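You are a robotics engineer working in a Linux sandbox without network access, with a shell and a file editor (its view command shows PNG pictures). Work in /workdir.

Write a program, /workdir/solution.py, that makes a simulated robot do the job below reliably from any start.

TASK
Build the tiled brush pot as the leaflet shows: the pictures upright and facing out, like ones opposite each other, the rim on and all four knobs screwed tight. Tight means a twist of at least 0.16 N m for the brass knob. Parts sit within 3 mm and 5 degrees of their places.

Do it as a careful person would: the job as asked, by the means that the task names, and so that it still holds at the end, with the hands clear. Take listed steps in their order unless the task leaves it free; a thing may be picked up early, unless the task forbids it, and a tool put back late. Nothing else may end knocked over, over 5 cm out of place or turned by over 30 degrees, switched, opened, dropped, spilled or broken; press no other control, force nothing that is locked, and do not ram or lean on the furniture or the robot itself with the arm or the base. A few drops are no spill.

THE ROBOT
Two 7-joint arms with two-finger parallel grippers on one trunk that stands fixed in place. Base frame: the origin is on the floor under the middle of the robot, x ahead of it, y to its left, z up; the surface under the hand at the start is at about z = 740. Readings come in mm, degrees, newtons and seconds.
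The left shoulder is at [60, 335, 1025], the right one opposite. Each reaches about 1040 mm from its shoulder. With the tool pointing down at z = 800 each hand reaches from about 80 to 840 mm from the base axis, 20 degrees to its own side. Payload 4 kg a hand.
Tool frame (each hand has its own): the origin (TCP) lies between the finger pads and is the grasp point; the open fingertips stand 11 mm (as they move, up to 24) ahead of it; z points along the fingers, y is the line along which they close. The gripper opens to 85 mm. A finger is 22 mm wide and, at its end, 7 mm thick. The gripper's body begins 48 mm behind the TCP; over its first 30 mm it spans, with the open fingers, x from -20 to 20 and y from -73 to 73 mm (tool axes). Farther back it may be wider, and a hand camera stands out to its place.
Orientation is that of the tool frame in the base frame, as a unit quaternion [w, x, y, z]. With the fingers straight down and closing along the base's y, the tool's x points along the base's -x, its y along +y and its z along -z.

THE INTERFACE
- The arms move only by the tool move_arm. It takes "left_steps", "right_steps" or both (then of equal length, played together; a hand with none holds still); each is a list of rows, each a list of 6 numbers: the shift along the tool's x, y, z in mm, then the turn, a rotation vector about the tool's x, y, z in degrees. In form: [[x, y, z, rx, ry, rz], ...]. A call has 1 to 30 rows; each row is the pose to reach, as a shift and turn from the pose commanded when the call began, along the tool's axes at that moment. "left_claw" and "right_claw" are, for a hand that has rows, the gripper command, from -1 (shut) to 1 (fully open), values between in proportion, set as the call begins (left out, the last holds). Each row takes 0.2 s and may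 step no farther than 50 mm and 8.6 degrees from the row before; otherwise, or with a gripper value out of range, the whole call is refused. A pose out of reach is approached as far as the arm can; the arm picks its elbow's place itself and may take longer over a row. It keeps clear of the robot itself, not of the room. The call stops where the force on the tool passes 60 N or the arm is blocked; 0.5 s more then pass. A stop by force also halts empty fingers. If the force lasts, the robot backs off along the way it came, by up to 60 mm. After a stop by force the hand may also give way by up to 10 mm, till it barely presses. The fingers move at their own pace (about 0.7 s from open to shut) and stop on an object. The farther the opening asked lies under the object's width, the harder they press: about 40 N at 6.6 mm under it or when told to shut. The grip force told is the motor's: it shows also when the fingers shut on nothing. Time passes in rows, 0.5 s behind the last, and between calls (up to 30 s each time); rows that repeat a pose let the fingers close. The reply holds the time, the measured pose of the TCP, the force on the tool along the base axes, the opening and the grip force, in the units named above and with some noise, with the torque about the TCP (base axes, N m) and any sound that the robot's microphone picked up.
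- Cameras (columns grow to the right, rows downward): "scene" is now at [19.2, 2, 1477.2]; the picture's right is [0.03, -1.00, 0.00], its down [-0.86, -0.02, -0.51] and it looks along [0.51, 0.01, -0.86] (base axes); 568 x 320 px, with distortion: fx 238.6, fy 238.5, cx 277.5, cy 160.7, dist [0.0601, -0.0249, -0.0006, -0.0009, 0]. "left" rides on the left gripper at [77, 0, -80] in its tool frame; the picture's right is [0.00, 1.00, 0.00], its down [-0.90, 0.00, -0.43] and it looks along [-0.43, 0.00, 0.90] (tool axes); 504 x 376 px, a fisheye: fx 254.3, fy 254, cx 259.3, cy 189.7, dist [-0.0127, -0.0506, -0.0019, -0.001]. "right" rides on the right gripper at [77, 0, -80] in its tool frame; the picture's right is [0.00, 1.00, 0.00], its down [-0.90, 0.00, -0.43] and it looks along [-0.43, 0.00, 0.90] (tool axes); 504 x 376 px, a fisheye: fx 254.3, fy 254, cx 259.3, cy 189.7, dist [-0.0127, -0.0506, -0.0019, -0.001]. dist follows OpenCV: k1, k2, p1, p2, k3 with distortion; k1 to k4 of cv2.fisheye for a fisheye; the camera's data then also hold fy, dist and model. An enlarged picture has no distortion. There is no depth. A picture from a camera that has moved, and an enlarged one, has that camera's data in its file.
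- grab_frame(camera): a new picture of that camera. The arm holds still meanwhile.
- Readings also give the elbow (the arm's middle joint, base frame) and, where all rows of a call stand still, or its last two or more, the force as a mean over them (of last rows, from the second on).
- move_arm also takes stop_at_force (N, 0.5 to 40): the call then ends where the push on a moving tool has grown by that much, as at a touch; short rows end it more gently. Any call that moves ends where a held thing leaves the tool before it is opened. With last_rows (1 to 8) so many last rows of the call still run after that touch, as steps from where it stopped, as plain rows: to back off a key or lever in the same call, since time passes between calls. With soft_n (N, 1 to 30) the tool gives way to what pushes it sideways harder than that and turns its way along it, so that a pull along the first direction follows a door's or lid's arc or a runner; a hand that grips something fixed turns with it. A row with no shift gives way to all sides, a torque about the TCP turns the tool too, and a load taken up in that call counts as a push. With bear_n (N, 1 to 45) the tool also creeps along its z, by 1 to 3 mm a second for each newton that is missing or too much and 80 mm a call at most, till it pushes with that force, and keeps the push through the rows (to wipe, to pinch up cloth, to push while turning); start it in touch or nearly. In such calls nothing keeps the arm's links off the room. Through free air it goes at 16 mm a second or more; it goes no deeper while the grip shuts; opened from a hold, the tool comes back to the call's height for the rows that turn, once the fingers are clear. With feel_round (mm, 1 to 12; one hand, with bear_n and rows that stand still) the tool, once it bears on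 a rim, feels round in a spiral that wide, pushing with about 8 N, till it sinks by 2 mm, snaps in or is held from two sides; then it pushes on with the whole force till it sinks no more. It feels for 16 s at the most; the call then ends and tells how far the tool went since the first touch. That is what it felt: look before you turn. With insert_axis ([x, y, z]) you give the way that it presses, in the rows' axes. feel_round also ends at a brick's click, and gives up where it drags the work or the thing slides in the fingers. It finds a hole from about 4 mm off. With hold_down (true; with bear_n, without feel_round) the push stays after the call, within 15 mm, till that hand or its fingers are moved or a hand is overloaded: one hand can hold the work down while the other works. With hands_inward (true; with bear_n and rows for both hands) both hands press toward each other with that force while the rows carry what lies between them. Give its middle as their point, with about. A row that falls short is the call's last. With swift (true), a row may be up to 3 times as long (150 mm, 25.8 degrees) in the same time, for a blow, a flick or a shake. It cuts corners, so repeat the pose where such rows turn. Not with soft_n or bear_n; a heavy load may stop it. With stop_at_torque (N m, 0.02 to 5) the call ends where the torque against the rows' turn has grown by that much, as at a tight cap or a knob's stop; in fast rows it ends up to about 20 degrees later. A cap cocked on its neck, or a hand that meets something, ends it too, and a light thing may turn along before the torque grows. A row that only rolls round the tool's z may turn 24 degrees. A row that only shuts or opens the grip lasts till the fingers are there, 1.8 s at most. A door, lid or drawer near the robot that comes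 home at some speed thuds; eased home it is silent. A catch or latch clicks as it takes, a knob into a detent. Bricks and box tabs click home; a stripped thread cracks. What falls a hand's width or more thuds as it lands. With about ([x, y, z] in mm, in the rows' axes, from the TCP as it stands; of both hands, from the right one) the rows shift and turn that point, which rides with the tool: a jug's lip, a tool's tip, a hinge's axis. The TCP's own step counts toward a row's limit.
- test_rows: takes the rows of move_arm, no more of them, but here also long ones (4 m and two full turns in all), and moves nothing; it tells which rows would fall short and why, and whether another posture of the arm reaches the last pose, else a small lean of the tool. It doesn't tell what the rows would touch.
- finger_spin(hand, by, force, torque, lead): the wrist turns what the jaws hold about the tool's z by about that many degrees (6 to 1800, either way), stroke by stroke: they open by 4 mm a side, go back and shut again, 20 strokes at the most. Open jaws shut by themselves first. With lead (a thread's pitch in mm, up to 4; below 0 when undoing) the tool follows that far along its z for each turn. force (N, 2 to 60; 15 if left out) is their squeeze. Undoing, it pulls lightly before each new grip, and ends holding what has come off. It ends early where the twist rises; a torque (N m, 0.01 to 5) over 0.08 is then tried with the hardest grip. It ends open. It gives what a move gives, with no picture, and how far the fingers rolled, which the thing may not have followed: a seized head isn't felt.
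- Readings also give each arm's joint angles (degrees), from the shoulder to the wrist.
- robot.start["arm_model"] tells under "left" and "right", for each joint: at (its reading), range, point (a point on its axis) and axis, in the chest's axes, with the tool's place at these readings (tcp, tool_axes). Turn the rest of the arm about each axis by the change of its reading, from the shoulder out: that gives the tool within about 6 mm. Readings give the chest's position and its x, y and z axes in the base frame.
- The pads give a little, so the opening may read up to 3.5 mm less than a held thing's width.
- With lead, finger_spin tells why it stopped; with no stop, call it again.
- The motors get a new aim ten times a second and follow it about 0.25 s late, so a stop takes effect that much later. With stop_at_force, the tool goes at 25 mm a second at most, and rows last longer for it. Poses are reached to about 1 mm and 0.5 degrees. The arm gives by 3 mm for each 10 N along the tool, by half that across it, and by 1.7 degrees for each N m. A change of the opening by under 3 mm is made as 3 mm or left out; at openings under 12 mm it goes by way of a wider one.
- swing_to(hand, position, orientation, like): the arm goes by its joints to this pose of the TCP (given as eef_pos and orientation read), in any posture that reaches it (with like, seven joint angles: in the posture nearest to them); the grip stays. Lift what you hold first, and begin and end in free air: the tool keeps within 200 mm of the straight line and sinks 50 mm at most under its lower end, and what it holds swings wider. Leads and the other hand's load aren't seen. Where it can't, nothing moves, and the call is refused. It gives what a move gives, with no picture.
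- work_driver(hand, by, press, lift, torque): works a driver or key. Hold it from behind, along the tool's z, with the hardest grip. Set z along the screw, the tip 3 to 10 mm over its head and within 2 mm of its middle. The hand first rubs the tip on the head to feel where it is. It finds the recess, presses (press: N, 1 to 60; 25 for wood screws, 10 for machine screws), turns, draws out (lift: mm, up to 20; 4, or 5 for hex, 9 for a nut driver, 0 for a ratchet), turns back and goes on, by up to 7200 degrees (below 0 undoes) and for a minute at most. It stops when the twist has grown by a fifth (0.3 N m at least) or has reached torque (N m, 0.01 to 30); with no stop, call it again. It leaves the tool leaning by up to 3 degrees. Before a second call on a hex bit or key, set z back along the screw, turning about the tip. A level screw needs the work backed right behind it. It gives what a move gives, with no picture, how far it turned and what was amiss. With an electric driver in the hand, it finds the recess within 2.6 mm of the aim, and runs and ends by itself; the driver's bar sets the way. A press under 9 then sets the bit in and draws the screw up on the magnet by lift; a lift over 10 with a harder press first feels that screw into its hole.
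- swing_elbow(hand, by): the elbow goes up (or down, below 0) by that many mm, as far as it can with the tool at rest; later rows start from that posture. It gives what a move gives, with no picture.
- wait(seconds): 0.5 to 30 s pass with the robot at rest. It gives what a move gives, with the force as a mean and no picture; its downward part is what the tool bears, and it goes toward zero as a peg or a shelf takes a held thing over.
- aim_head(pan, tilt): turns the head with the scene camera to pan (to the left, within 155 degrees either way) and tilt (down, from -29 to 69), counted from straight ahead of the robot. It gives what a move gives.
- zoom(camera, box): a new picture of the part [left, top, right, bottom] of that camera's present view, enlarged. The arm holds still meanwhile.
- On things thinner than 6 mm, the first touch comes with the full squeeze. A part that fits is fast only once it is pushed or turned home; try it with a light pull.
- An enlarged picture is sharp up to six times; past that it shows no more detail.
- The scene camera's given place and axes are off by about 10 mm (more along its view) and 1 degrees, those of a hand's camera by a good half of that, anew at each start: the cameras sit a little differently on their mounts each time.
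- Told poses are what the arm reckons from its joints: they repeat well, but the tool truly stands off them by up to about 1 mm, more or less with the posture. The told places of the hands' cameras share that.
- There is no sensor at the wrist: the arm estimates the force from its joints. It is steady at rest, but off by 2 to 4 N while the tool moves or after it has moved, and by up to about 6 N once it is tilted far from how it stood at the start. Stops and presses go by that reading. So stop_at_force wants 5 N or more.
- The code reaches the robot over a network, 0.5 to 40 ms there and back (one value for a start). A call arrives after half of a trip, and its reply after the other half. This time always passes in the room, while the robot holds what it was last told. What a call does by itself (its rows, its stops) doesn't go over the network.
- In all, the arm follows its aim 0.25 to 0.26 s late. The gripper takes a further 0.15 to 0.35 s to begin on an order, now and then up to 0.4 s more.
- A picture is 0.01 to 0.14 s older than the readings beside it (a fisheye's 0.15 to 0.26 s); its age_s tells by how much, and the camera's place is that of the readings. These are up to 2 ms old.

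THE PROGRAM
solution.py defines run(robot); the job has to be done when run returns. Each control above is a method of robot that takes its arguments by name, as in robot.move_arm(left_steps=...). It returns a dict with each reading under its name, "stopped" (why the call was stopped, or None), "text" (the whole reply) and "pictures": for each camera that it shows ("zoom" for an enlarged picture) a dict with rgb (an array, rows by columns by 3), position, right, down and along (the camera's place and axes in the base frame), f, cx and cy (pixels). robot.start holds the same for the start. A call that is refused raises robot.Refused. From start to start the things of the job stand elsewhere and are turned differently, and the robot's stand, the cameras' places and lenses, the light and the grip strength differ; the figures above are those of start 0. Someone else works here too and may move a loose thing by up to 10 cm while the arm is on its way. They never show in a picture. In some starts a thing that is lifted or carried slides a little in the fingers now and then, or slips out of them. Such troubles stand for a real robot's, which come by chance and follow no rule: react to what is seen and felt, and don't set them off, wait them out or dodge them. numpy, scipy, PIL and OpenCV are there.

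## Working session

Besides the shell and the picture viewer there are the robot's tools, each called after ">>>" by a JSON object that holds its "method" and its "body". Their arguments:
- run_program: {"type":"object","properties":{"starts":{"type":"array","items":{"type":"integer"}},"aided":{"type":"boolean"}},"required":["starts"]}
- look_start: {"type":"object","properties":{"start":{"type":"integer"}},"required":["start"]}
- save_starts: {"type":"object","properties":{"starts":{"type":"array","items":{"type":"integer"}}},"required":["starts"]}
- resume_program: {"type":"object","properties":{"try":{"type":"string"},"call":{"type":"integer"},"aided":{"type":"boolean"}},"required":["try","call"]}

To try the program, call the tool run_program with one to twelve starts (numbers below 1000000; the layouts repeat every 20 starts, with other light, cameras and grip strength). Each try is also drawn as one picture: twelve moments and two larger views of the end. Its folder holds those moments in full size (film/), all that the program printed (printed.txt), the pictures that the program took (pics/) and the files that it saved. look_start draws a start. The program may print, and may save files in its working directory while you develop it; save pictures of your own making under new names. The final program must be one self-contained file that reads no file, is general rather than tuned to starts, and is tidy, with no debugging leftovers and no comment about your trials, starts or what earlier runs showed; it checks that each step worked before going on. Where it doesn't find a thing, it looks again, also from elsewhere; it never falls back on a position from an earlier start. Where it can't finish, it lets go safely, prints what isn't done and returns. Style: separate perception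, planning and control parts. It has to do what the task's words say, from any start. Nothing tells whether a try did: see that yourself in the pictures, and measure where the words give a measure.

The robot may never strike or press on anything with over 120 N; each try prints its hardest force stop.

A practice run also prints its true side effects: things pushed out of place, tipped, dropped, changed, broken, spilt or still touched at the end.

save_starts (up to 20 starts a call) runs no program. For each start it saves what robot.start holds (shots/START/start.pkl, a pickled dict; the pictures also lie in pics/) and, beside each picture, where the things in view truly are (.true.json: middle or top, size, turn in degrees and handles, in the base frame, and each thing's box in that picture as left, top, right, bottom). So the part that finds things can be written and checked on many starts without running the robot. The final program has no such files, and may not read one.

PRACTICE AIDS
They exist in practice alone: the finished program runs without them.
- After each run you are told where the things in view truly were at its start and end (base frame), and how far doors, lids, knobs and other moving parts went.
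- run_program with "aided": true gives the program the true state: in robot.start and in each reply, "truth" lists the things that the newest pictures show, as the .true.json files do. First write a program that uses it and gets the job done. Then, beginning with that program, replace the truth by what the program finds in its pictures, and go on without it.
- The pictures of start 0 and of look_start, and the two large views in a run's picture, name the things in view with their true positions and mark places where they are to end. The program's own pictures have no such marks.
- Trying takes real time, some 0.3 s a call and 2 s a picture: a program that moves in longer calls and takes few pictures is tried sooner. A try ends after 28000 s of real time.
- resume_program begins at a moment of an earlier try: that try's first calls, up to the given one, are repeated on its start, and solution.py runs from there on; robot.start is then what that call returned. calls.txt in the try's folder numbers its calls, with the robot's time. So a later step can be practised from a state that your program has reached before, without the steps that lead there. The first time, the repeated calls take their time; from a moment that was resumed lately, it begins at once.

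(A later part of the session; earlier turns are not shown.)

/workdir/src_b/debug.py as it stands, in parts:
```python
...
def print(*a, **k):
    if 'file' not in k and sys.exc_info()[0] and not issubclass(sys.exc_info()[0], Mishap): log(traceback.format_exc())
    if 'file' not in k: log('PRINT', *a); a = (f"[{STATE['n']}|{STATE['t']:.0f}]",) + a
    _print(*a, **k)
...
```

```bash
cd /workdir && cat src/edges.py; sed -n 1,110p src/parts.py
```

```text
# ======================================================================================
# Perception, 1: matching a part's edges with pictures
# ======================================================================================

# How far a part may be from where it is expected: along x, y, z, then about x, y, z
ON_TABLE = (6.0, 6.0, 0.7, 0.1, 0.1, 4.0)
UNMOVED = (2.0, 2.0, 0.7, 0.1, 0.1, 1.0)
IN_HOLDER = (4.0, 4.0, 1.0, 1.0, 1.0, 4.0)
IN_FINGERS = (1.2, 1.0, 3.0, 0.5, 0.7, 0.7)
SLIPPED = (3.0, 1.0, 7.0, 2.0, 3.0, 1.5)
ON_ROD = (1.5, 1.5, 2.0, 2.0, 2.0, 4.0)
ANY_WAY = (6.0, 6.0, 5.0, 1.0, 1.0, 3.0)

# Brightness and two colour differences; wood and table often differ only in colour
CONTRASTS = np.array([[0.3, 0.5, 0.2], [0.8, 0.0, -0.8], [0.4, -0.8, 0.4]])


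@dataclass(eq=False)
class View:
    """An undistorted picture from a hand's camera."""
    image: np.ndarray
    camera: np.ndarray
    focal: float
    centre: np.ndarray
    hand: list  # the gripper and its load

    @property
    def eye(self):
        return self.camera[:3, 3]

    def project(self, points):
        """Pixel positions, and whether they are in the picture."""
        local = transform(inverse(self.camera), points)
        pixels = self.focal * local[..., :2] / np.maximum(local[..., 2:], 1.0) + self.centre
        size = np.array(self.image.shape[1::-1])
        return pixels, (local[..., 2] > 1) & np.all((pixels > 1) & (pixels < size - 2), axis=-1)

    def sample(self, points, layer=None):
        """Values of the picture, or of a layer of the same size, at a two-dimensional array of points."""
        pixels = self.project(points)[0].astype(np.float32)
        return cv2.remap(self.image if layer is None else layer, pixels[..., 0], pixels[..., 1],
                         cv2.INTER_LINEAR, borderMode=cv2.BORDER_REPLICATE)

    def shows(self, points, others=()):
        return self.project(points)[1] & ~Solids([*self.hand, *others]).hide(points, self.eye, 0.5)


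class Lens:
    """A hand's fisheye camera: where it sits on the tool and what it can see."""

    def __init__(self, picture, tool):
        self.mount = inverse(tool) @ self.told_pose(picture)
        self.error = np.eye(4)
        self.focal, self.centre = picture['f'], np.array([picture['cx'], picture['cy']])
        self.distortion = np.array(picture['dist'])
        self.size = np.array(picture['rgb'].shape[1::-1])

    @staticmethod
    def told_pose(picture):
        axes = np.column_stack([picture[name] for name in ('right', 'down', 'along')])
        return pose(picture['position'], Rotation.from_matrix(axes).as_matrix())

    def pixels(self, tool, points):
        local = transform(inverse(tool @ self.mount @ self.error), points)
        radius = np.linalg.norm(local[:, :2], axis=1, keepdims=True)
        angle = np.minimum(np.arctan2(radius, local[:, 2:]), 1.2)
        angle = angle * (1 + angle ** (2 * np.arange(1, 5)) @ self.distortion[:4, None])
        return self.centre + self.focal * angle * unit(local[:, :2])

    def sees(self, tool, points, others):
        pixels = self.pixels(tool, points)
        inside = np.all((pixels > 5) & (pixels < self.size - 5) & (np.abs(pixels - self.centre) < 190), axis=1)
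        return inside & ~Solids(others).hide(points, (tool @ self.mount @ self.error)[:3, 3], 0.5)

    def box_around(self, tool, points, margin):
        """The piece of the picture that holds the points, with a margin in millimetres."""
        around = (points[:, None] + margin * np.r_[np.eye(3), -np.eye(3)]).reshape(-1, 3)
        pixels = np.clip(self.pixels(tool, around), np.maximum(self.centre - 190, 0), np.minimum(self.centre + 190, self.size))
        half = min(max(42, np.ptp(pixels, axis=0).max() / 2), self.size.min() / 2)
        middle = np.clip((pixels.min(0) + pixels.max(0)) / 2, half, self.size - half)
        return [int(value) for value in np.r_[middle - half, middle + half]]

    def view(self, picture, hand):
        return View(picture['rgb'].astype(np.float32), self.told_pose(picture) @ self.error, picture['f'],
                    np.array([picture['cx'], picture['cy']]), hand)


@dataclass
class Edges:
    """Visible edge points, and the contrast met at a row of offsets across each of them."""
    points: np.ndarray
    normals: np.ndarray
    grain: np.ndarray  # millimetres per pixel
    offsets: np.ndarray
    contrast: np.ndarray

    @property
    def tolerance(self):
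        return np.hypot(0.25, 0.8 * self.grain)

    def slopes(self, frame):
        """How far each point moves across its edge for each small shift and turn of the frame."""
        points, normals = transform(inverse(frame), self.points), self.normals @ frame[:3, :3]
        return np.c_[normals, np.radians(np.cross(points, normals))]

    def nearest(self, expected, spread):
        """Offset and contrast of the best edge near the expected offset."""
        c = self.contrast
        peaks = (c[:, 1:-1] >= c[:, :-2]) & (c[:, 1:-1] > c[:, 2:])
        nearness = np.exp(-0.5 * ((self.offsets[1:-1] - expected[:, None]) / spread[:, None]) ** 2)
        best = np.argmax(peaks * c[:, 1:-1] * nearness, axis=1) + 1
        rows = np.arange(len(c))
        before, at, after = (c[rows, best + k] for k in (-1, 0, 1))
        between = np.clip(0.5 * (before - after) / np.minimum(before - 2 * at + after, -1e-6), -0.5, 0.5)
        return self.offsets[best] + between * (self.offsets[1] - self.offsets[0]), at * peaks[rows, best - 1]

    def support(self, expected):
        """How much more contrast lies at the expected offsets than a little beside them."""
        agreement = []
        for aside in (0.0, -2.5, 2.5):
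            aim = expected + aside * self.tolerance
            offsets, contrast = self.nearest(aim, self.tolerance)
            agreement.append(np.mean(contrast * np.exp(-0.5 * ((offsets - aim) / (0.8 * self.tolerance)) ** 2)))
        return float(agreement[0] - np.mean(agreement[1:]))


@dataclass
class Match:
    motion: np.ndarray  # takes the parts from where they were expected to where they are
    support: float  # how clearly the pictures show their edges there, from about 0 to 1

    @property
    def found(self):
        return self.support > 0.25


def visible_edges(parts, view, others):
    points = np.concatenate([transform(part.pose, part.shape.points) for part in parts])
    tangents = np.concatenate([part.shape.tangents @ part.pose[:3, :3].T for part in parts])
    faces = np.concatenate([part.shape.faces @ part.pose[:3, :3].T for part in parts])
    sharp = np.concatenate([part.shape.sharp for part in parts])
    sight = unit(view.eye - points)
    facing = np.einsum('nkj,nj->nk', faces, sight) > 0
    normals = np.cross(tangents, sight)
    keep = np.where(sharp, facing.any(1), facing[:, 0] != facing[:, 1]) & (np.linalg.norm(normals, axis=1) > 0.15)
    keep[keep] = view.shows(points[keep], others) & ~Solids(parts).hide(points[keep], view.eye, -0.4)
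    return points[keep], unit(normals[keep]), np.cross(sight, unit(normals))[keep]


def read_edges(parts, views, others, reach):
    offsets = np.linspace(-reach, reach, 81)
    step = offsets[1] - offsets[0]
    rows = []
    for view in views:
        points, normals, tangents = visible_edges(parts, view, others)
        if len(points) == 0:
            continue
        grain = transform(inverse(view.camera), points)[:, 2] / view.focal
        across = points[:, None] + offsets[:, None] * normals[:, None]
        colours = np.mean([view.sample(across + (k * grain[:, None] * tangents)[:, None]) for k in (-2, 0, 2)], axis=0)
        blur = max(0.8, np.median(grain) / step, 0.1 / step)
        change = ndimage.gaussian_filter1d(colours @ CONTRASTS.T, blur, axis=1, order=1, mode='nearest')
        level = ndimage.gaussian_filter1d(colours.mean(2), 6 * blur, axis=1, mode='nearest')
        strength = np.linalg.norm(change, axis=2) * blur / (level + 25)
        strength = np.maximum(strength - 0.7 * ndimage.gaussian_filter1d(strength, 4 * blur, axis=1, mode='nearest'), 0)
        rows.append((points, normals, grain, strength / (strength + 0.02)))
    if not rows:
        return None
    points, normals, grain, contrast = (np.concatenate(column) for column in zip(*rows))
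    return Edges(points, normals, grain, offsets, contrast)


def search_motion(edges, frame, slack, so_far, scales):
    """The motion, within the slack, that lays the edges on the most contrast; searched ever more finely."""
    random = np.random.default_rng(0)
    chosen = random.permutation(len(edges.points))[:400]
    slopes, contrast = edges.slopes(frame)[chosen], edges.contrast[chosen]
    step = edges.offsets[1] - edges.offsets[0]
    best = np.zeros((1, 6))
    for scale in scales:
        spread = np.linalg.inv(6 * slopes.T @ slopes / len(slopes) / scale ** 2 + np.diag(slack ** -2))
        tries = best[random.integers(len(best), size=2000)] + random.multivariate_normal(np.zeros(6), spread, 2000)
        tries = np.r_[best, tries]
        smooth = ndimage.gaussian_filter1d(contrast, max(0.7, min(1.5, 0.25 * scale) / step), axis=1, mode='constant')
        smooth = np.pad(smooth, ((0, 0), (1, 1)))
        columns = np.clip(np.rint((tries @ slopes.T - edges.offsets[0]) / step).astype(int) + 1, 0, smooth.shape[1] - 1)
        likelihood = np.exp(-0.01 * np.sum(((so_far + tries) / slack) ** 2, axis=1))
        best = tries[np.argsort(-smooth[np.arange(len(slopes)), columns].mean(1) * likelihood)[:30]]
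    return best[0]


def refine_motion(edges, frame, slack, so_far):
    """A robust least-squares step onto the nearest edges, and how well it lands on them."""
    slopes, tolerance = edges.slopes(frame), edges.tolerance
    motion = np.zeros(6)
    for spread in (1.5, 1.0, 1.0):
        offsets, contrast = edges.nearest(slopes @ motion, 1.5 * spread * tolerance)
        misfit = (offsets - slopes @ motion) / tolerance
        weights = contrast / (1 + (misfit / spread) ** 2) ** 2 / tolerance ** 2 * min(1.0, 100 / len(offsets))
        motion = np.linalg.solve(slopes.T @ (weights[:, None] * slopes) + np.diag(slack ** -2),
                                 slopes.T @ (weights * offsets) - so_far / slack ** 2)
    return motion, edges.support(slopes @ motion)


def support(parts, views, others):
    """How clearly the views show the parts' edges just where they are."""
    edges = read_edges(parts, views, others, 3.5)
    return edges.support(np.zeros(len(edges.points))) if edges else 0.0


def match(parts, views, slack, others=(), frame=None):
    """Move the parts as one body, about the frame, till their edges lie on those in the views."""
    slack = np.array(slack, float)
    frame = pose(parts[0].middle, parts[0].pose[:3, :3]) if frame is None else frame
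    step, clearness = np.zeros(6), 0.0
    for reach, scales in ((2.5 * slack[:3].max() + 2, (30, 3, 1.5, 0.8)), (3.5, (1.2, 0.8, 0.5, 0.25)), (3.5, None)):
        moved = frame @ pose(step[:3], turn(step[3:]))
        edges = read_edges([part.at(moved @ inverse(frame) @ part.pose) for part in parts], views, others, reach)
        if edges is None or len(edges.points) < 15:
            return Match(np.eye(4), 0.0)
        pivot = pose(moved[:3, 3], frame[:3, :3])
        if scales:
            step = step + search_motion(edges, pivot, slack, step, scales)
        else:
            change, clearness = refine_motion(edges, pivot, slack, step)
            step = step + change
    return Match(frame @ pose(step[:3], turn(step[3:])) @ inverse(frame), clearness)


def clearest(matches):
    """The first of the matches, unless a later one is clearly better."""
    best = None
    for seen in matches:
        if best is None or seen.support > best.support + 0.06:
            best = seen
    return best


def match_near_first(parts, views, slacks, others=(), frame=None):
    return clearest(match(parts, views, slack, others, frame) for slack in slacks)


def match_held(guesses, slack, view, tool):
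    """The motion from the first guess to where the view shows a held part, which may be near any of the guesses."""
    def near(guess, leeway):
        seen = match([guess], [view], leeway, frame=tool)
        return replace(seen, motion=seen.motion @ guess.pose @ inverse(guesses[0].pose))

    others = [near(guess, slack) for guess in guesses]
    return clearest([near(guesses[0], IN_FINGERS), max(others, key=lambda seen: seen.support)])


def camera_error(views, poses):
    """How a camera really sits against its told place, from the poses that it saw of the pot's base."""
    centre = pose(UP * ROD_TIP / 2)

    def misfit(guess):
        error, base = pose(guess[:3], turn(guess[3:6])), upright(*guess[6:]) @ centre
        rows = [guess[:3] / 6, guess[3:6] / 1.0, [(guess[8] - TABLE_Z) / 0.3]]
        for view, seen in zip(views, poses):
            off = inverse(base) @ view.camera @ error @ inverse(view.camera) @ seen @ centre
            rows += [off[:3, 3] / 0.5, turn_vector(off) / 0.15]
        return np.concatenate(rows)

    start = np.r_[np.zeros(6), poses[0][:2, 3], TABLE_Z, yaw_of(poses[0])]
    result = least_squares(misfit, start, loss='soft_l1')
    return pose(result.x[:3], turn(result.x[3:6])), upright(*result.x[6:]), float(np.sqrt(np.mean(result.fun ** 2)))


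def calibration(views, base, others):
    """A camera's error and the true pose of the base, from views all round it; None if they do not agree.

    What the first views tell of the error helps to find the base in the others.
    """
    error, misfit, poses = np.eye(4), np.inf, {}
    for view in views + views:
        corrected = replace(view, camera=view.camera @ error)
        seen = match([base], [corrected], ANY_WAY, others)
        poses.pop(view, None)
        if seen.found:
            poses[view] = view.camera @ inverse(corrected.camera) @ seen.motion @ base.pose
            error, base_pose, misfit = camera_error(list(poses), list(poses.values()))
            base = base.at(base_pose)
    return (error, base.pose) if len(poses) >= len(views) - 1 and misfit < 1.5 else None


# ======================================================================================
# Parts: what the kit, its holders and the gripper look like
# ======================================================================================

PITCH = 45.0  # from the middle of the pot to a rod, along either axis
CORNERS = [(-PITCH, -PITCH), (PITCH, -PITCH), (PITCH, PITCH), (-PITCH, PITCH)]
PLATE_TOP = 16.4
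SOCKET_FLOOR = 12.0
ROD_TIP = 139.0
POST_HEIGHT = 105.0
TILE_HEIGHT = 99.0
RIM_HEIGHT = 12.0
RIM_SEAT = SOCKET_FLOOR + POST_HEIGHT
KNOB_SINK = 4.0  # how far a knob drops over a rod before its thread takes
HOLDER_TOP = 12.0
HOLDER_PLACES = (-93.0, -31.0, 31.0, 93.0)


@dataclass
class Shape:
    """Points along a body's edges, to match with pictures, and boxes that fill the body."""
    points: np.ndarray
    tangents: np.ndarray
    faces: np.ndarray  # the normals on both sides of each point
    sharp: np.ndarray  # sharp edges show even where they are not on the outline
    boxes: np.ndarray  # lowest and highest corner of each box

    def skin(self):
        return skin(self.boxes)

    @classmethod
    def build(cls, edges, boxes, spacing, fewest=1):
        rows = []
        for start, end, one, other, sharp in edges:
            start, end = np.array(start, float), np.array(end, float)
            count = max(fewest, round(np.linalg.norm(end - start) / spacing))
            for share in (np.arange(count) + 0.5) / count:
                rows.append((start + share * (end - start), unit(end - start), (one, other), sharp))
        return cls(*(np.array(column) for column in zip(*rows)), np.array(boxes, float))


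@dataclass(eq=False)
class Part:
    kind: str
    pose: np.ndarray
    shape: Shape = None
    picture: str = None

    def __post_init__(self):
        self.shape = self.shape or SHAPES[self.kind]

    def at(self, new_pose):
        return Part(self.kind, new_pose, self.shape, self.picture)

    @property
    def corners(self):
        return transform(self.pose, box_corners(self.shape.boxes).reshape(-1, 3))

    @property
    def skin(self):
        return transform(self.pose, self.shape.skin)

    @property
    def middle(self):
        return (self.corners.min(0) + self.corners.max(0)) / 2


def box(half_x, half_y, bottom, top, x=0.0, y=0.0):
    return [(x - half_x, y - half_y, bottom), (x + half_x, y + half_y, top)]


def box_corners(boxes):
    return np.array([list(itertools.product(*zip(*one))) for one in boxes])


def skin(boxes):
    """Points spread over the faces of boxes, more closely on small ones."""
    points = []
    for low, high in boxes:
        spacing = np.clip(np.min(high - low) / 2, 6, 24)
        lines = [np.linspace(a, b, int(np.ceil((b - a) / spacing)) + 1) for a, b in zip(low, high)]
        grid = np.array(list(itertools.product(*lines)))
        points.append(grid[np.any((grid == low) | (grid == high), axis=1)])
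    return np.concatenate(points)


def rectangle(half_x, half_y, x=0.0, y=0.0):
    return np.array([(-half_x, -half_y), (half_x, -half_y), (half_x, half_y), (-half_x, half_y)]) + (x, y)


def polygon(radius, sides, x=0.0, y=0.0):
    angles = (np.arange(sides) + 0.5) * 2 * np.pi / sides
    return radius * np.c_[np.cos(angles), np.sin(angles)] + (x, y)


def prism_edges(outline, bottom, top):
    """Edges of an upright prism; the outline runs anticlockwise, or clockwise round a hole."""
    following = np.roll(outline, -1, 0)
    sides = unit(following - outline)
    outward = np.c_[sides[:, 1], -sides[:, 0], np.zeros(len(sides))]
    edges = []
    for i, (a, b) in enumerate(zip(outline, following)):
        edges.append(((*a, top), (*b, top), outward[i], UP, True))
        edges.append(((*a, bottom), (*b, bottom), outward[i], -UP, True))
        bend = np.cross(outward[i - 1], outward[i])[2]
        if bend > 0:
            edges.append(((*a, bottom), (*a, top), outward[i - 1], outward[i], bend > 0.7))
```

```bash
cd /workdir && cat > solution.py <<'EOF'
def show(tag, r):
    print(tag, 't', r['t'], 'pos', r['right_eef_pos'], 'q', r['right_orientation'], 'F', r['right_force'], 'w', r['right_grip_width'], 'gf', r['right_grip_force'], 'J', r['right_joint angles'], 'stop', r.get('stopped'))
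def run(robot):
    show('start', robot.start)
    robot.zoom(camera='right', box=[150, 60, 370, 280])
    r = robot.grab_frame(camera='scene')
    for t in r.get('truth', []):
        if any(k in t['name'] for k in ('tile', 'post', 'pot')): print({k: v for k, v in t.items() if k != 'box'})
EOF
```

```text
(no output)
```

>>> {"method": "resume_program", "body": {"try": "044_start96", "call": 180, "aided": true}}

```text
start 96: the program ran to its end; ended at 295 s after 2 calls; force stops 0; side effects: pot tile0 is still touched; picture: runs/050_start96/film.png
truly, at the start (base frame, mm): pot base middle [506.0, 100.0, 809.0], turned 180.0 degrees; grooved post middle [303.0, 259.0, 804.0], turned -97.0 degrees; tall fish tile middle [393.0, -252.0, 802.0], turned -60.0 degrees; grooved post middle [364.0, 251.0, 804.0], turned -7.0 degrees; tall flower tile middle [446.0, -221.0, 802.0], turned -60.0 degrees; grooved post middle [426.0, 243.0, 804.0], turned -97.0 degrees; tall fish tile middle [500.0, -190.0, 802.0], turned -60.0 degrees; grooved post middle [487.0, 235.0, 804.0], turned 173.0 degrees; tall flower tile middle [554.0, -159.0, 802.0], turned -60.0 degrees; square rim middle [362.0, 399.0, 746.0], turned 13.0 degrees; brass knob middle [299.0, -139.0, 749.0], turned -63.0 degrees; brass knob middle [529.0, -67.0, 749.0], turned 21.0 degrees; brass knob middle [278.0, -62.0, 749.0], turned -53.0 degrees; brass knob middle [309.0, -261.0, 749.0], turned -144.0 degrees; tile rack middle [473.0, -205.0, 759.0], turned -60.0 degrees; leaflet middle [745.0, -34.0, 873.0], turned -89.0 degrees
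truly, at the end (base frame, mm): pot base middle [506.0, 100.0, 809.0], turned -180.0 degrees; grooved post middle [460.0, 145.0, 804.0], turned -90.0 degrees; tall fish tile middle [501.0, 145.0, 911.0], turned -180.0 degrees; grooved post middle [551.0, 56.0, 804.0], turned 90.0 degrees; tall flower tile middle [446.0, -221.0, 802.0], turned -60.0 degrees; grooved post middle [460.0, 55.0, 804.0], turned 0.0 degrees; tall fish tile middle [500.0, -190.0, 802.0], turned -60.0 degrees; grooved post middle [550.0, 145.0, 804.0], turned 179.0 degrees; tall flower tile middle [553.0, -159.0, 802.0], turned -60.0 degrees; square rim middle [362.0, 399.0, 746.0], turned 13.0 degrees; brass knob middle [299.0, -139.0, 749.0], turned -63.0 degrees; brass knob middle [529.0, -67.0, 749.0], turned 21.0 degrees; brass knob middle [278.0, -62.0, 749.0], turned -53.0 degrees; brass knob middle [309.0, -261.0, 749.0], turned -144.0 degrees; peg stand middle [394.0, 247.0, 757.0], turned -97.0 degrees; leaflet middle [745.0, -34.0, 873.0], turned -89.0 degrees
start t 294.8 pos [496.3, 144.8, 954.6] q [0.003, 0.998, 0.0, 0.061] F [-1.2, -1.9, 0.0] w 6.8 gf 25.8 J [49.6, 47.5, -0.8, 51.2, 6.3, 77.1, -51.3] stop None
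{'name': 'pot base', 'centre': [506.0, 100.0, 809.0], 'size': [130.0, 130.0, 139.0], 'yaw': -180.0, 'tilt': 0, 'foot_top_z': [740.0, 879.0]}
{'name': 'grooved post', 'centre': [460.0, 145.0, 804.0], 'size': [24.0, 24.0, 105.0], 'yaw': -90.0, 'tilt': 0, 'foot_top_z': [752.0, 857.0]}
{'name': 'tall fish tile', 'centre': [501.0, 145.0, 911.0], 'size': [75.0, 7.0, 99.0], 'yaw': -180.0, 'tilt': 7, 'foot_top_z': [857.0, 965.0]}
{'name': 'grooved post', 'centre': [551.0, 56.0, 804.0], 'size': [24.0, 24.0, 105.0], 'yaw': 90.0, 'tilt': 0, 'foot_top_z': [752.0, 857.0]}
{'name': 'tall flower tile', 'centre': [446.0, -221.0, 802.0], 'size': [75.0, 7.0, 99.0], 'yaw': -60.0, 'tilt': 0, 'foot_top_z': [752.0, 851.0]}
{'name': 'grooved post', 'centre': [460.0, 55.0, 804.0], 'size': [24.0, 24.0, 105.0], 'yaw': 0.0, 'tilt': 0, 'foot_top_z': [752.0, 857.0]}
{'name': 'tall fish tile', 'centre': [500.0, -190.0, 802.0], 'size': [75.0, 7.0, 99.0], 'yaw': -60.0, 'tilt': 0, 'foot_top_z': [752.0, 851.0]}
{'name': 'grooved post', 'centre': [550.0, 145.0, 804.0], 'size': [24.0, 24.0, 105.0], 'yaw': 179.0, 'tilt': 0, 'foot_top_z': [752.0, 857.0]}
{'name': 'tall flower tile', 'centre': [553.0, -159.0, 802.0], 'size': [75.0, 7.0, 99.0], 'yaw': -60.0, 'tilt': 0, 'foot_top_z': [752.0, 851.0]}
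```

>>> {"method": "resume_program", "body": {"try": "044_start96", "call": 183, "aided": true}}

```text
start 96: the program ran to its end; ended at 299 s after 2 calls; force stops 0; side effects: pot tile0 is still touched; picture: runs/051_start96/film.png
truly, at the start (base frame, mm): pot base middle [506.0, 100.0, 809.0], turned 180.0 degrees; grooved post middle [303.0, 259.0, 804.0], turned -97.0 degrees; tall fish tile middle [393.0, -252.0, 802.0], turned -60.0 degrees; grooved post middle [364.0, 251.0, 804.0], turned -7.0 degrees; tall flower tile middle [446.0, -221.0, 802.0], turned -60.0 degrees; grooved post middle [426.0, 243.0, 804.0], turned -97.0 degrees; tall fish tile middle [500.0, -190.0, 802.0], turned -60.0 degrees; grooved post middle [487.0, 235.0, 804.0], turned 173.0 degrees; tall flower tile middle [554.0, -159.0, 802.0], turned -60.0 degrees; square rim middle [362.0, 399.0, 746.0], turned 13.0 degrees; brass knob middle [299.0, -139.0, 749.0], turned -63.0 degrees; brass knob middle [529.0, -67.0, 749.0], turned 21.0 degrees; brass knob middle [278.0, -62.0, 749.0], turned -53.0 degrees; brass knob middle [309.0, -261.0, 749.0], turned -144.0 degrees; tile rack middle [473.0, -205.0, 759.0], turned -60.0 degrees; leaflet middle [745.0, -34.0, 873.0], turned -89.0 degrees
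truly, at the end (base frame, mm): pot base middle [505.0, 100.0, 810.0], turned -179.0 degrees; grooved post middle [459.0, 145.0, 805.0], turned -89.0 degrees; tall fish tile middle [497.0, 144.0, 903.0], turned -180.0 degrees; grooved post middle [550.0, 56.0, 805.0], turned 90.0 degrees; tall flower tile middle [446.0, -221.0, 802.0], turned -60.0 degrees; grooved post middle [460.0, 55.0, 805.0], turned 0.0 degrees; tall fish tile middle [500.0, -190.0, 802.0], turned -60.0 degrees; grooved post middle [549.0, 146.0, 805.0], turned 179.0 degrees; tall flower tile middle [553.0, -159.0, 802.0], turned -60.0 degrees; square rim middle [362.0, 399.0, 746.0], turned 13.0 degrees; brass knob middle [299.0, -139.0, 749.0], turned -63.0 degrees; brass knob middle [529.0, -67.0, 749.0], turned 21.0 degrees; brass knob middle [278.0, -62.0, 749.0], turned -53.0 degrees; brass knob middle [309.0, -261.0, 749.0], turned -144.0 degrees; peg stand middle [394.0, 247.0, 757.0], turned -97.0 degrees; leaflet middle [745.0, -34.0, 873.0], turned -89.0 degrees
start t 298.5 pos [491.9, 143.5, 947.1] q [-0.002, 0.998, 0.004, 0.065] F [1.8, -1.6, -0.2] w 6.8 gf 25.8 J [49.8, 46.5, -0.9, 54.6, 6.5, 74.0, -51.4] stop None
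{'name': 'pot base', 'centre': [505.0, 100.0, 810.0], 'size': [130.0, 130.0, 139.0], 'yaw': -179.0, 'tilt': 0, 'foot_top_z': [740.0, 880.0]}
{'name': 'grooved post', 'centre': [459.0, 145.0, 805.0], 'size': [24.0, 24.0, 105.0], 'yaw': -89.0, 'tilt': 1, 'foot_top_z': [752.0, 857.0]}
{'name': 'tall fish tile', 'centre': [497.0, 144.0, 903.0], 'size': [75.0, 7.0, 99.0], 'yaw': -180.0, 'tilt': 7, 'foot_top_z': [849.0, 958.0]}
{'name': 'grooved post', 'centre': [550.0, 56.0, 805.0], 'size': [24.0, 24.0, 105.0], 'yaw': 90.0, 'tilt': 0, 'foot_top_z': [753.0, 858.0]}
{'name': 'tall flower tile', 'centre': [446.0, -221.0, 802.0], 'size': [75.0, 7.0, 99.0], 'yaw': -60.0, 'tilt': 0, 'foot_top_z': [752.0, 851.0]}
{'name': 'grooved post', 'centre': [460.0, 55.0, 805.0], 'size': [24.0, 24.0, 105.0], 'yaw': 0.0, 'tilt': 0, 'foot_top_z': [752.0, 857.0]}
{'name': 'tall fish tile', 'centre': [500.0, -190.0, 802.0], 'size': [75.0, 7.0, 99.0], 'yaw': -60.0, 'tilt': 0, 'foot_top_z': [752.0, 851.0]}
{'name': 'grooved post', 'centre': [549.0, 146.0, 805.0], 'size': [24.0, 24.0, 105.0], 'yaw': 179.0, 'tilt': 0, 'foot_top_z': [753.0, 858.0]}
{'name': 'tall flower tile', 'centre': [553.0, -159.0, 802.0], 'size': [75.0, 7.0, 99.0], 'yaw': -60.0, 'tilt': 0, 'foot_top_z': [752.0, 851.0]}
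```

>>> {"method": "resume_program", "body": {"try": "044_start96", "call": 185, "aided": true}}

```text
start 96: the program ran to its end; ended at 302 s after 2 calls; force stops 0; side effects: pot tile0 is still touched; picture: runs/052_start96/film.png
truly, at the start (base frame, mm): pot base middle [506.0, 100.0, 809.0], turned 180.0 degrees; grooved post middle [303.0, 259.0, 804.0], turned -97.0 degrees; tall fish tile middle [393.0, -252.0, 802.0], turned -60.0 degrees; grooved post middle [364.0, 251.0, 804.0], turned -7.0 degrees; tall flower tile middle [446.0, -221.0, 802.0], turned -60.0 degrees; grooved post middle [426.0, 243.0, 804.0], turned -97.0 degrees; tall fish tile middle [500.0, -190.0, 802.0], turned -60.0 degrees; grooved post middle [487.0, 235.0, 804.0], turned 173.0 degrees; tall flower tile middle [554.0, -159.0, 802.0], turned -60.0 degrees; square rim middle [362.0, 399.0, 746.0], turned 13.0 degrees; brass knob middle [299.0, -139.0, 749.0], turned -63.0 degrees; brass knob middle [529.0, -67.0, 749.0], turned 21.0 degrees; brass knob middle [278.0, -62.0, 749.0], turned -53.0 degrees; brass knob middle [309.0, -261.0, 749.0], turned -144.0 degrees; tile rack middle [473.0, -205.0, 759.0], turned -60.0 degrees; leaflet middle [745.0, -34.0, 873.0], turned -89.0 degrees
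truly, at the end (base frame, mm): pot base middle [504.0, 102.0, 809.0], turned -178.0 degrees; grooved post middle [457.0, 145.0, 805.0], turned -90.0 degrees; tall fish tile middle [501.0, 145.0, 906.0], turned 180.0 degrees; grooved post middle [551.0, 59.0, 804.0], turned 92.0 degrees; tall flower tile middle [446.0, -221.0, 802.0], turned -60.0 degrees; grooved post middle [460.0, 55.0, 804.0], turned 2.0 degrees; tall fish tile middle [500.0, -190.0, 802.0], turned -60.0 degrees; grooved post middle [547.0, 148.0, 805.0], turned -178.0 degrees; tall flower tile middle [553.0, -159.0, 802.0], turned -60.0 degrees; square rim middle [362.0, 399.0, 746.0], turned 13.0 degrees; brass knob middle [299.0, -139.0, 749.0], turned -63.0 degrees; brass knob middle [529.0, -67.0, 749.0], turned 21.0 degrees; brass knob middle [278.0, -62.0, 749.0], turned -53.0 degrees; brass knob middle [309.0, -261.0, 749.0], turned -144.0 degrees; peg stand middle [394.0, 247.0, 757.0], turned -97.0 degrees; leaflet middle [745.0, -34.0, 873.0], turned -89.0 degrees
start t 302.0 pos [501.0, 145.1, 949.7] q [0.003, 1.0, -0.001, 0.001] F [-1.0, -0.6, 0.2] w 6.8 gf 25.8 J [46.3, 52.9, -2.8, 40.7, 2.5, 86.5, -48.2] stop stopped in row 5 (right hand): the force on the tool changed by as much as was asked; the commanded pose now lies on the row's line, as far along as the tool got
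{'name': 'pot base', 'centre': [504.0, 102.0, 809.0], 'size': [130.0, 130.0, 139.0], 'yaw': -178.0, 'tilt': 0, 'foot_top_z': [740.0, 879.0]}
{'name': 'grooved post', 'centre': [457.0, 145.0, 805.0], 'size': [24.0, 24.0, 105.0], 'yaw': -90.0, 'tilt': 0, 'foot_top_z': [752.0, 857.0]}
{'name': 'tall fish tile', 'centre': [501.0, 145.0, 906.0], 'size': [75.0, 7.0, 99.0], 'yaw': 180.0, 'tilt': 1, 'foot_top_z': [856.0, 956.0]}
{'name': 'grooved post', 'centre': [551.0, 59.0, 804.0], 'size': [24.0, 24.0, 105.0], 'yaw': 92.0, 'tilt': 0, 'foot_top_z': [752.0, 857.0]}
{'name': 'tall flower tile', 'centre': [446.0, -221.0, 802.0], 'size': [75.0, 7.0, 99.0], 'yaw': -60.0, 'tilt': 0, 'foot_top_z': [752.0, 851.0]}
{'name': 'grooved post', 'centre': [460.0, 55.0, 804.0], 'size': [24.0, 24.0, 105.0], 'yaw': 2.0, 'tilt': 0, 'foot_top_z': [752.0, 857.0]}
{'name': 'tall fish tile', 'centre': [500.0, -190.0, 802.0], 'size': [75.0, 7.0, 99.0], 'yaw': -60.0, 'tilt': 0, 'foot_top_z': [752.0, 851.0]}
{'name': 'grooved post', 'centre': [547.0, 148.0, 805.0], 'size': [24.0, 24.0, 105.0], 'yaw': -178.0, 'tilt': 0, 'foot_top_z': [752.0, 857.0]}
{'name': 'tall flower tile', 'centre': [553.0, -159.0, 802.0], 'size': [75.0, 7.0, 99.0], 'yaw': -60.0, 'tilt': 0, 'foot_top_z': [752.0, 851.0]}
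```

```bash
cd /workdir && cp final_b.py solution.py; sed -n 110,322p src/parts.py; python - <<'EOF'
import glob,re,os
for d in sorted(glob.glob('runs/04[467]_*')):
    c=[l.split() for l in open(d+'/calls.txt') if l[0].isdigit()]
    s=''.join('z' if x[3]=='zoom' else 'f' if x[3]=='finger_spin' else 'm' for x in c)
    first=s.find('f')
    idx=[m.start()+1 for m in re.finditer('(?<!z)zzz+',s[:first]) if m.start()>70]
    print(d, idx, 'pairs', len(re.findall('(?<!z)zz(?!z)', s[:first])))
EOF
```

```text
            edges.append(((*a, bottom), (*a, top), outward[i - 1], outward[i], bend > 0.7))
    return edges


def hole_edges(outline, top):
    return [edge for edge in prism_edges(outline[::-1], top - 1, top) if edge[0][2] == top]


def lathe_edges(profile, sides, x=0.0, y=0.0):
    """Edges of a round body, from the radii and heights of its side; only its top ring is sharp."""
    rings = [np.c_[polygon(radius, sides, x, y), np.full(sides, z)] for radius, z in profile]
    normals = [unit(np.cross(np.roll(low, -1, 0) - low, high - low)) for low, high in zip(rings, rings[1:])]
    normals.append(np.tile(UP, (sides, 1)))
    edges = []
    for level, (low, high) in enumerate(zip(rings, rings[1:])):
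        for i in range(sides):
            edges.append((low[i], high[i], normals[level][i - 1], normals[level][i], False))
            edges.append((high[i - 1], high[i], normals[level][i - 1], normals[level + 1][i - 1],
                          high is rings[-1] and profile[-1][0] > 1))
    return edges


def base_shape():
    edges = prism_edges(rectangle(64.4, 64.4), 0, PLATE_TOP)
    boxes = [box(64.4, 64.4, 0, PLATE_TOP)]
    for x, y in CORNERS:
        edges += hole_edges(rectangle(12.65, 12.65, x, y), PLATE_TOP)
        edges += lathe_edges([(2.85, ROD_TIP - depth) for depth in range(11, 0, -2)] + [(2, ROD_TIP)], 20, x, y)
        boxes.append(box(2.1, 2.1, PLATE_TOP, ROD_TIP, x, y))
    return Shape.build(edges, boxes, 4.0)


def post_shape():
    """The grooves are in the +x and +y faces and widen at the top."""
    side, floor = 11.9, 7.0

    def outline(lip):
        return np.array([(-side, -side), (side, -side), (side, -lip), (floor, -lip), (floor, lip), (side, lip),
                         (side, side), (lip, side), (lip, floor), (-lip, floor), (-lip, side), (-side, side)])

    edges = [edge for edge in prism_edges(outline(4.4), 0, POST_HEIGHT) if edge[0][2] == 0]
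    edges += [edge for edge in prism_edges(outline(5.4), 0, POST_HEIGHT) if edge[0][2] > 0]
    edges += hole_edges(polygon(3.7, 12), POST_HEIGHT)
    boxes = [[(x0, y0, 0), (x1, y1, POST_HEIGHT)] for x0, y0, x1, y1 in
             [(-side, -side, floor, floor), (-side, -side, side, -5), (-side, -side, -5, side), (5, 5, side, side)]]
    return Shape.build(edges, boxes, 4.0, fewest=3)


def notch_shape():
    """The outline of the +x groove in the top of a post."""
    outline = [(11, -5.4), (7, -5.4), (7, 5.4), (11, 5.4)]
    edges = [((*a, POST_HEIGHT), (*b, POST_HEIGHT), UP, UP, True) for a, b in zip(outline, outline[1:])]
    return Shape.build(edges, np.zeros((0, 2, 3)), 0.7)


def post_ends_shape():
    """The lips of the grooves at both ends of a post, which tell its top from its foot."""
    edges = []
    for side, (z, inward, lip) in itertools.product((-1, 1), ((0, 1, 4.4), (POST_HEIGHT, -1, 5.5))):
        wall = (0, -side, 0)
        edges.append(((11.9, side * lip, z), (11.9, side * (lip + 4.4) / 2, z + 2 * inward), (1, 0, 0), wall, True))
        edges.append(((7.6, side * lip, z), (11.9, side * lip, z), -inward * UP, wall, True))
    edges += [(*(np.take(vector, (1, 0, 2)) for vector in edge[:4]), True) for edge in edges]
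    return Shape.build(edges, post_shape().boxes, 0.4)


def tile_shape():
    """The picture is on the -y face."""
    edges = prism_edges(rectangle(37.25, 3.45), 0.2, TILE_HEIGHT - 0.5)
    return Shape.build(edges, [box(37.25, 3.45, 0, TILE_HEIGHT - 0.5)], 5.0, fewest=12)


def rim_shape():
    edges = prism_edges(rectangle(60, 60), 0, RIM_HEIGHT) + prism_edges(rectangle(35, 35)[::-1], 0, RIM_HEIGHT)
    for x, y in CORNERS:
        edges += hole_edges(polygon(3.8, 12, x, y), RIM_HEIGHT)
    boxes = [box(60, 12.5, 0, RIM_HEIGHT, y=side) for side in (-47.5, 47.5)]
    boxes += [box(12.5, 60, 0, RIM_HEIGHT, x=side) for side in (-47.5, 47.5)]
    return Shape.build(edges, boxes, 4.0)


def knob_shape():
    """A narrow foot, a twelve-sided collar and a dome."""
    dome = [(10.3, 13.3), (8.5, 16.4), (6.35, 17.9), (3.2, 19.0), (0.3, 19.4)]
    edges = prism_edges(polygon(11.0, 12), 4.15, 13.3) + lathe_edges(dome, 24)
    underside = prism_edges(polygon(7.0, 24), 0, 4.15) + prism_edges(polygon(3.3, 16)[::-1], 0, 1)
    edges += [edge for edge in underside if edge[0][2] == 0]
    boxes = [box(10, 4.3, 4.2, 13.3), box(4.3, 10, 4.2, 13.3), box(7.4, 7.4, 4.2, 14), box(5, 5, 0, 17), box(3, 3, 0, 18.5)]
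    return Shape.build(edges, boxes, 1.2)


def plain_shape(half_x, half_y, height, spacing):
    return Shape.build(prism_edges(rectangle(half_x, half_y), 0, height), [box(half_x, half_y, 0, height)], spacing, 2)


def holder_shape(half_width, fixture):
    edges = prism_edges(rectangle(half_width, 125), 0, HOLDER_TOP)
    boxes = [box(half_width, 125, 0, HOLDER_TOP)] + [box(*fixture, y=y) for y in HOLDER_PLACES]
    return Shape.build(edges, boxes, 5.0)


def leaflet_shape():
    """A tent card that rises at 60 degrees from a foot line along y."""
    levels = np.arange(0, 280, 20)
    return block_shape([box(160 - z / 1.75, 212, z, z + 20, x=157) for z in levels])


def block_shape(boxes):
    """A body that only hides things or stands in the way."""
    return Shape(np.zeros((0, 3)), np.zeros((0, 3)), np.zeros((0, 2, 3)), np.zeros(0, bool), np.array(boxes, float))


SHAPES = {
    'base': base_shape(), 'post': post_shape(), 'tile': tile_shape(), 'rim': rim_shape(), 'knob': knob_shape(),
    'stand': holder_shape(35, (3, 3, HOLDER_TOP, 34)), 'rack': holder_shape(47.5, (30, 10, HOLDER_TOP, 38)),
    'leaflet': leaflet_shape(), 'notch': notch_shape(), 'post ends': post_ends_shape(),
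}


def seats(kind, place):
    """The poses, in the frame of the pot's base, in which a part fills one of the four places."""
    quarter = upright(0, 0, 0, 90 * place)
    if kind == 'post':
        return [quarter @ upright(-PITCH, -PITCH, SOCKET_FLOOR)]
    if kind == 'tile':
        return [quarter @ upright(0, -PITCH, PLATE_TOP)]
    if kind == 'rim':
        return [upright(0, 0, RIM_SEAT, yaw) for yaw in range(0, 360, 90)]
    return [quarter @ upright(-PITCH, -PITCH, ROD_TIP - KNOB_SINK, yaw) for yaw in range(0, 360, 30)]


def seat_of(part, base):
    """The place in the pot that a part fills and its seat there, or None."""
    for place in range(4):
        for seat in seats(part.kind, place):
            distance, angle = difference(base.pose @ seat, part.pose)
            if distance < 3.0 and (tilt_of(part.pose) < 10 if part.kind == 'knob' else angle < 5):
                return place, seat
    return None


def fingertip_reach(opening):
    """How far the fingertips stand ahead of the TCP; each finger swings on a link."""
    return float(np.sqrt(57.5 ** 2 - (opening / 2 - 5.7) ** 2) - 33.2)


def fingers_shape(opening):
    tip, half = fingertip_reach(opening), opening / 2
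    pads = [box(11, 3.75, tip - 38, tip, y=side * (half + 3.75)) for side in (-1, 1)]
    backs = [box(13, 5, tip - 38, tip - 12, y=side * (half + 12)) for side in (-1, 1)]
    return block_shape(pads + backs)


@functools.lru_cache(maxsize=None)
def gripper_shape(opening):
    """Fingers, knuckles, body, cameras and wrist, in the tool frame."""
    knuckles = [box(19, 16, -48, fingertip_reach(opening) - 38, y=side * (opening / 2 + 17)) for side in (-1, 1)]
    body = [box(19, 72, -92, -48), box(39, 42, -150, -92), box(13, 17, -123, -84, x=-40),
            box(30, 18, -130, -76, x=70), box(22, 40, -168, -140, x=58), box(46, 46, -350, -150)]
    return block_shape([*fingers_shape(opening).boxes, *knuckles, *body])


class Solids:
    """The boxes of several parts."""

    def __init__(self, parts):
        self.parts = parts
        rows = [(part.pose[:3, :3], transform(part.pose, one.mean(0)), (one[1] - one[0]) / 2)
                for part in parts for one in part.shape.boxes]
        self.axes = np.reshape([row[0] for row in rows], (-1, 3, 3))
        self.middles, self.halves = (np.reshape([row[k] for row in rows], (-1, 3)) for k in (1, 2))
        self.extents = np.einsum('nij,nj->ni', np.abs(self.axes), self.halves)

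    def skin(self):
        return np.concatenate([part.skin for part in self.parts])

    def spikes(self):
        """Points along the rods and pegs, which are thin enough to pass between the points of a skin."""
        thin = np.all(self.halves[:, :2] < 3.1, axis=1) & (self.halves[:, 2] > 10)
        spans = self.axes[thin, :, 2] * self.halves[thin, 2:]
        return np.reshape(self.middles[thin] + np.linspace(-0.95, 0.95, 20)[:, None, None] * spans, (-1, 3))

    def near(self, points, distance):
        low, high = points.min(0) - distance, points.max(0) + distance
        return np.all((self.middles - self.extents < high) & (self.middles + self.extents > low), axis=1)

    def clearance(self, points, enough=35.0):
        """From the points to the nearest box; below zero inside one."""
        near = self.near(points, enough) if len(points) else np.zeros(0, bool)
        if not near.any():
            return enough
        points = points[points[:, 2] < (self.middles + self.extents)[near, 2].max() + enough]
        outside = np.abs((points - self.middles[near, None]) @ self.axes[near]) - self.halves[near, None]
        distances = np.linalg.norm(np.maximum(outside, 0), axis=2) + np.minimum(outside.max(2), 0)
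        return min(enough, float(distances.min()))

    def hide(self, points, eye, margin):
        """Whether a box, grown by the margin, lies between each point and the eye."""
        near = self.near(np.r_[points, [eye]], 1.0)
        start = (points - self.middles[near, None]) @ self.axes[near]
        ray = (eye - points) @ self.axes[near]
        ray[np.abs(ray) < 1e-9] = 1e-9
        halves = self.halves[near, None] + margin
        one, other = (-halves - start) / ray, (halves - start) / ray
        enter, leave = np.minimum(one, other).max(2), np.maximum(one, other).min(2)
        return ((enter < leave) & (leave > 0) & (leave < 1)).any(0)


@functools.lru_cache(maxsize=None)
def gripper_body(opening):
    return Solids([Part('gripper', np.eye(4), gripper_shape(opening))])
runs/044_start80 [] pairs 12
runs/044_start81 [] pairs 12
runs/044_start91 [] pairs 13
runs/044_start95 [229, 288] pairs 12
runs/044_start96 [191, 456, 501] pairs 16
runs/044_start97 [] pairs 12
runs/046_start116 [] pairs 12
runs/046_start83 [] pairs 13
runs/046_start85 [] pairs 12
runs/046_start86 [] pairs 12
runs/046_start87 [] pairs 12
runs/046_start89 [] pairs 12
runs/047_start102 [] pairs 12
runs/047_start104 [] pairs 12
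runs/047_start108 [] pairs 12
runs/047_start90 [] pairs 12
runs/047_start92 [] pairs 12
```

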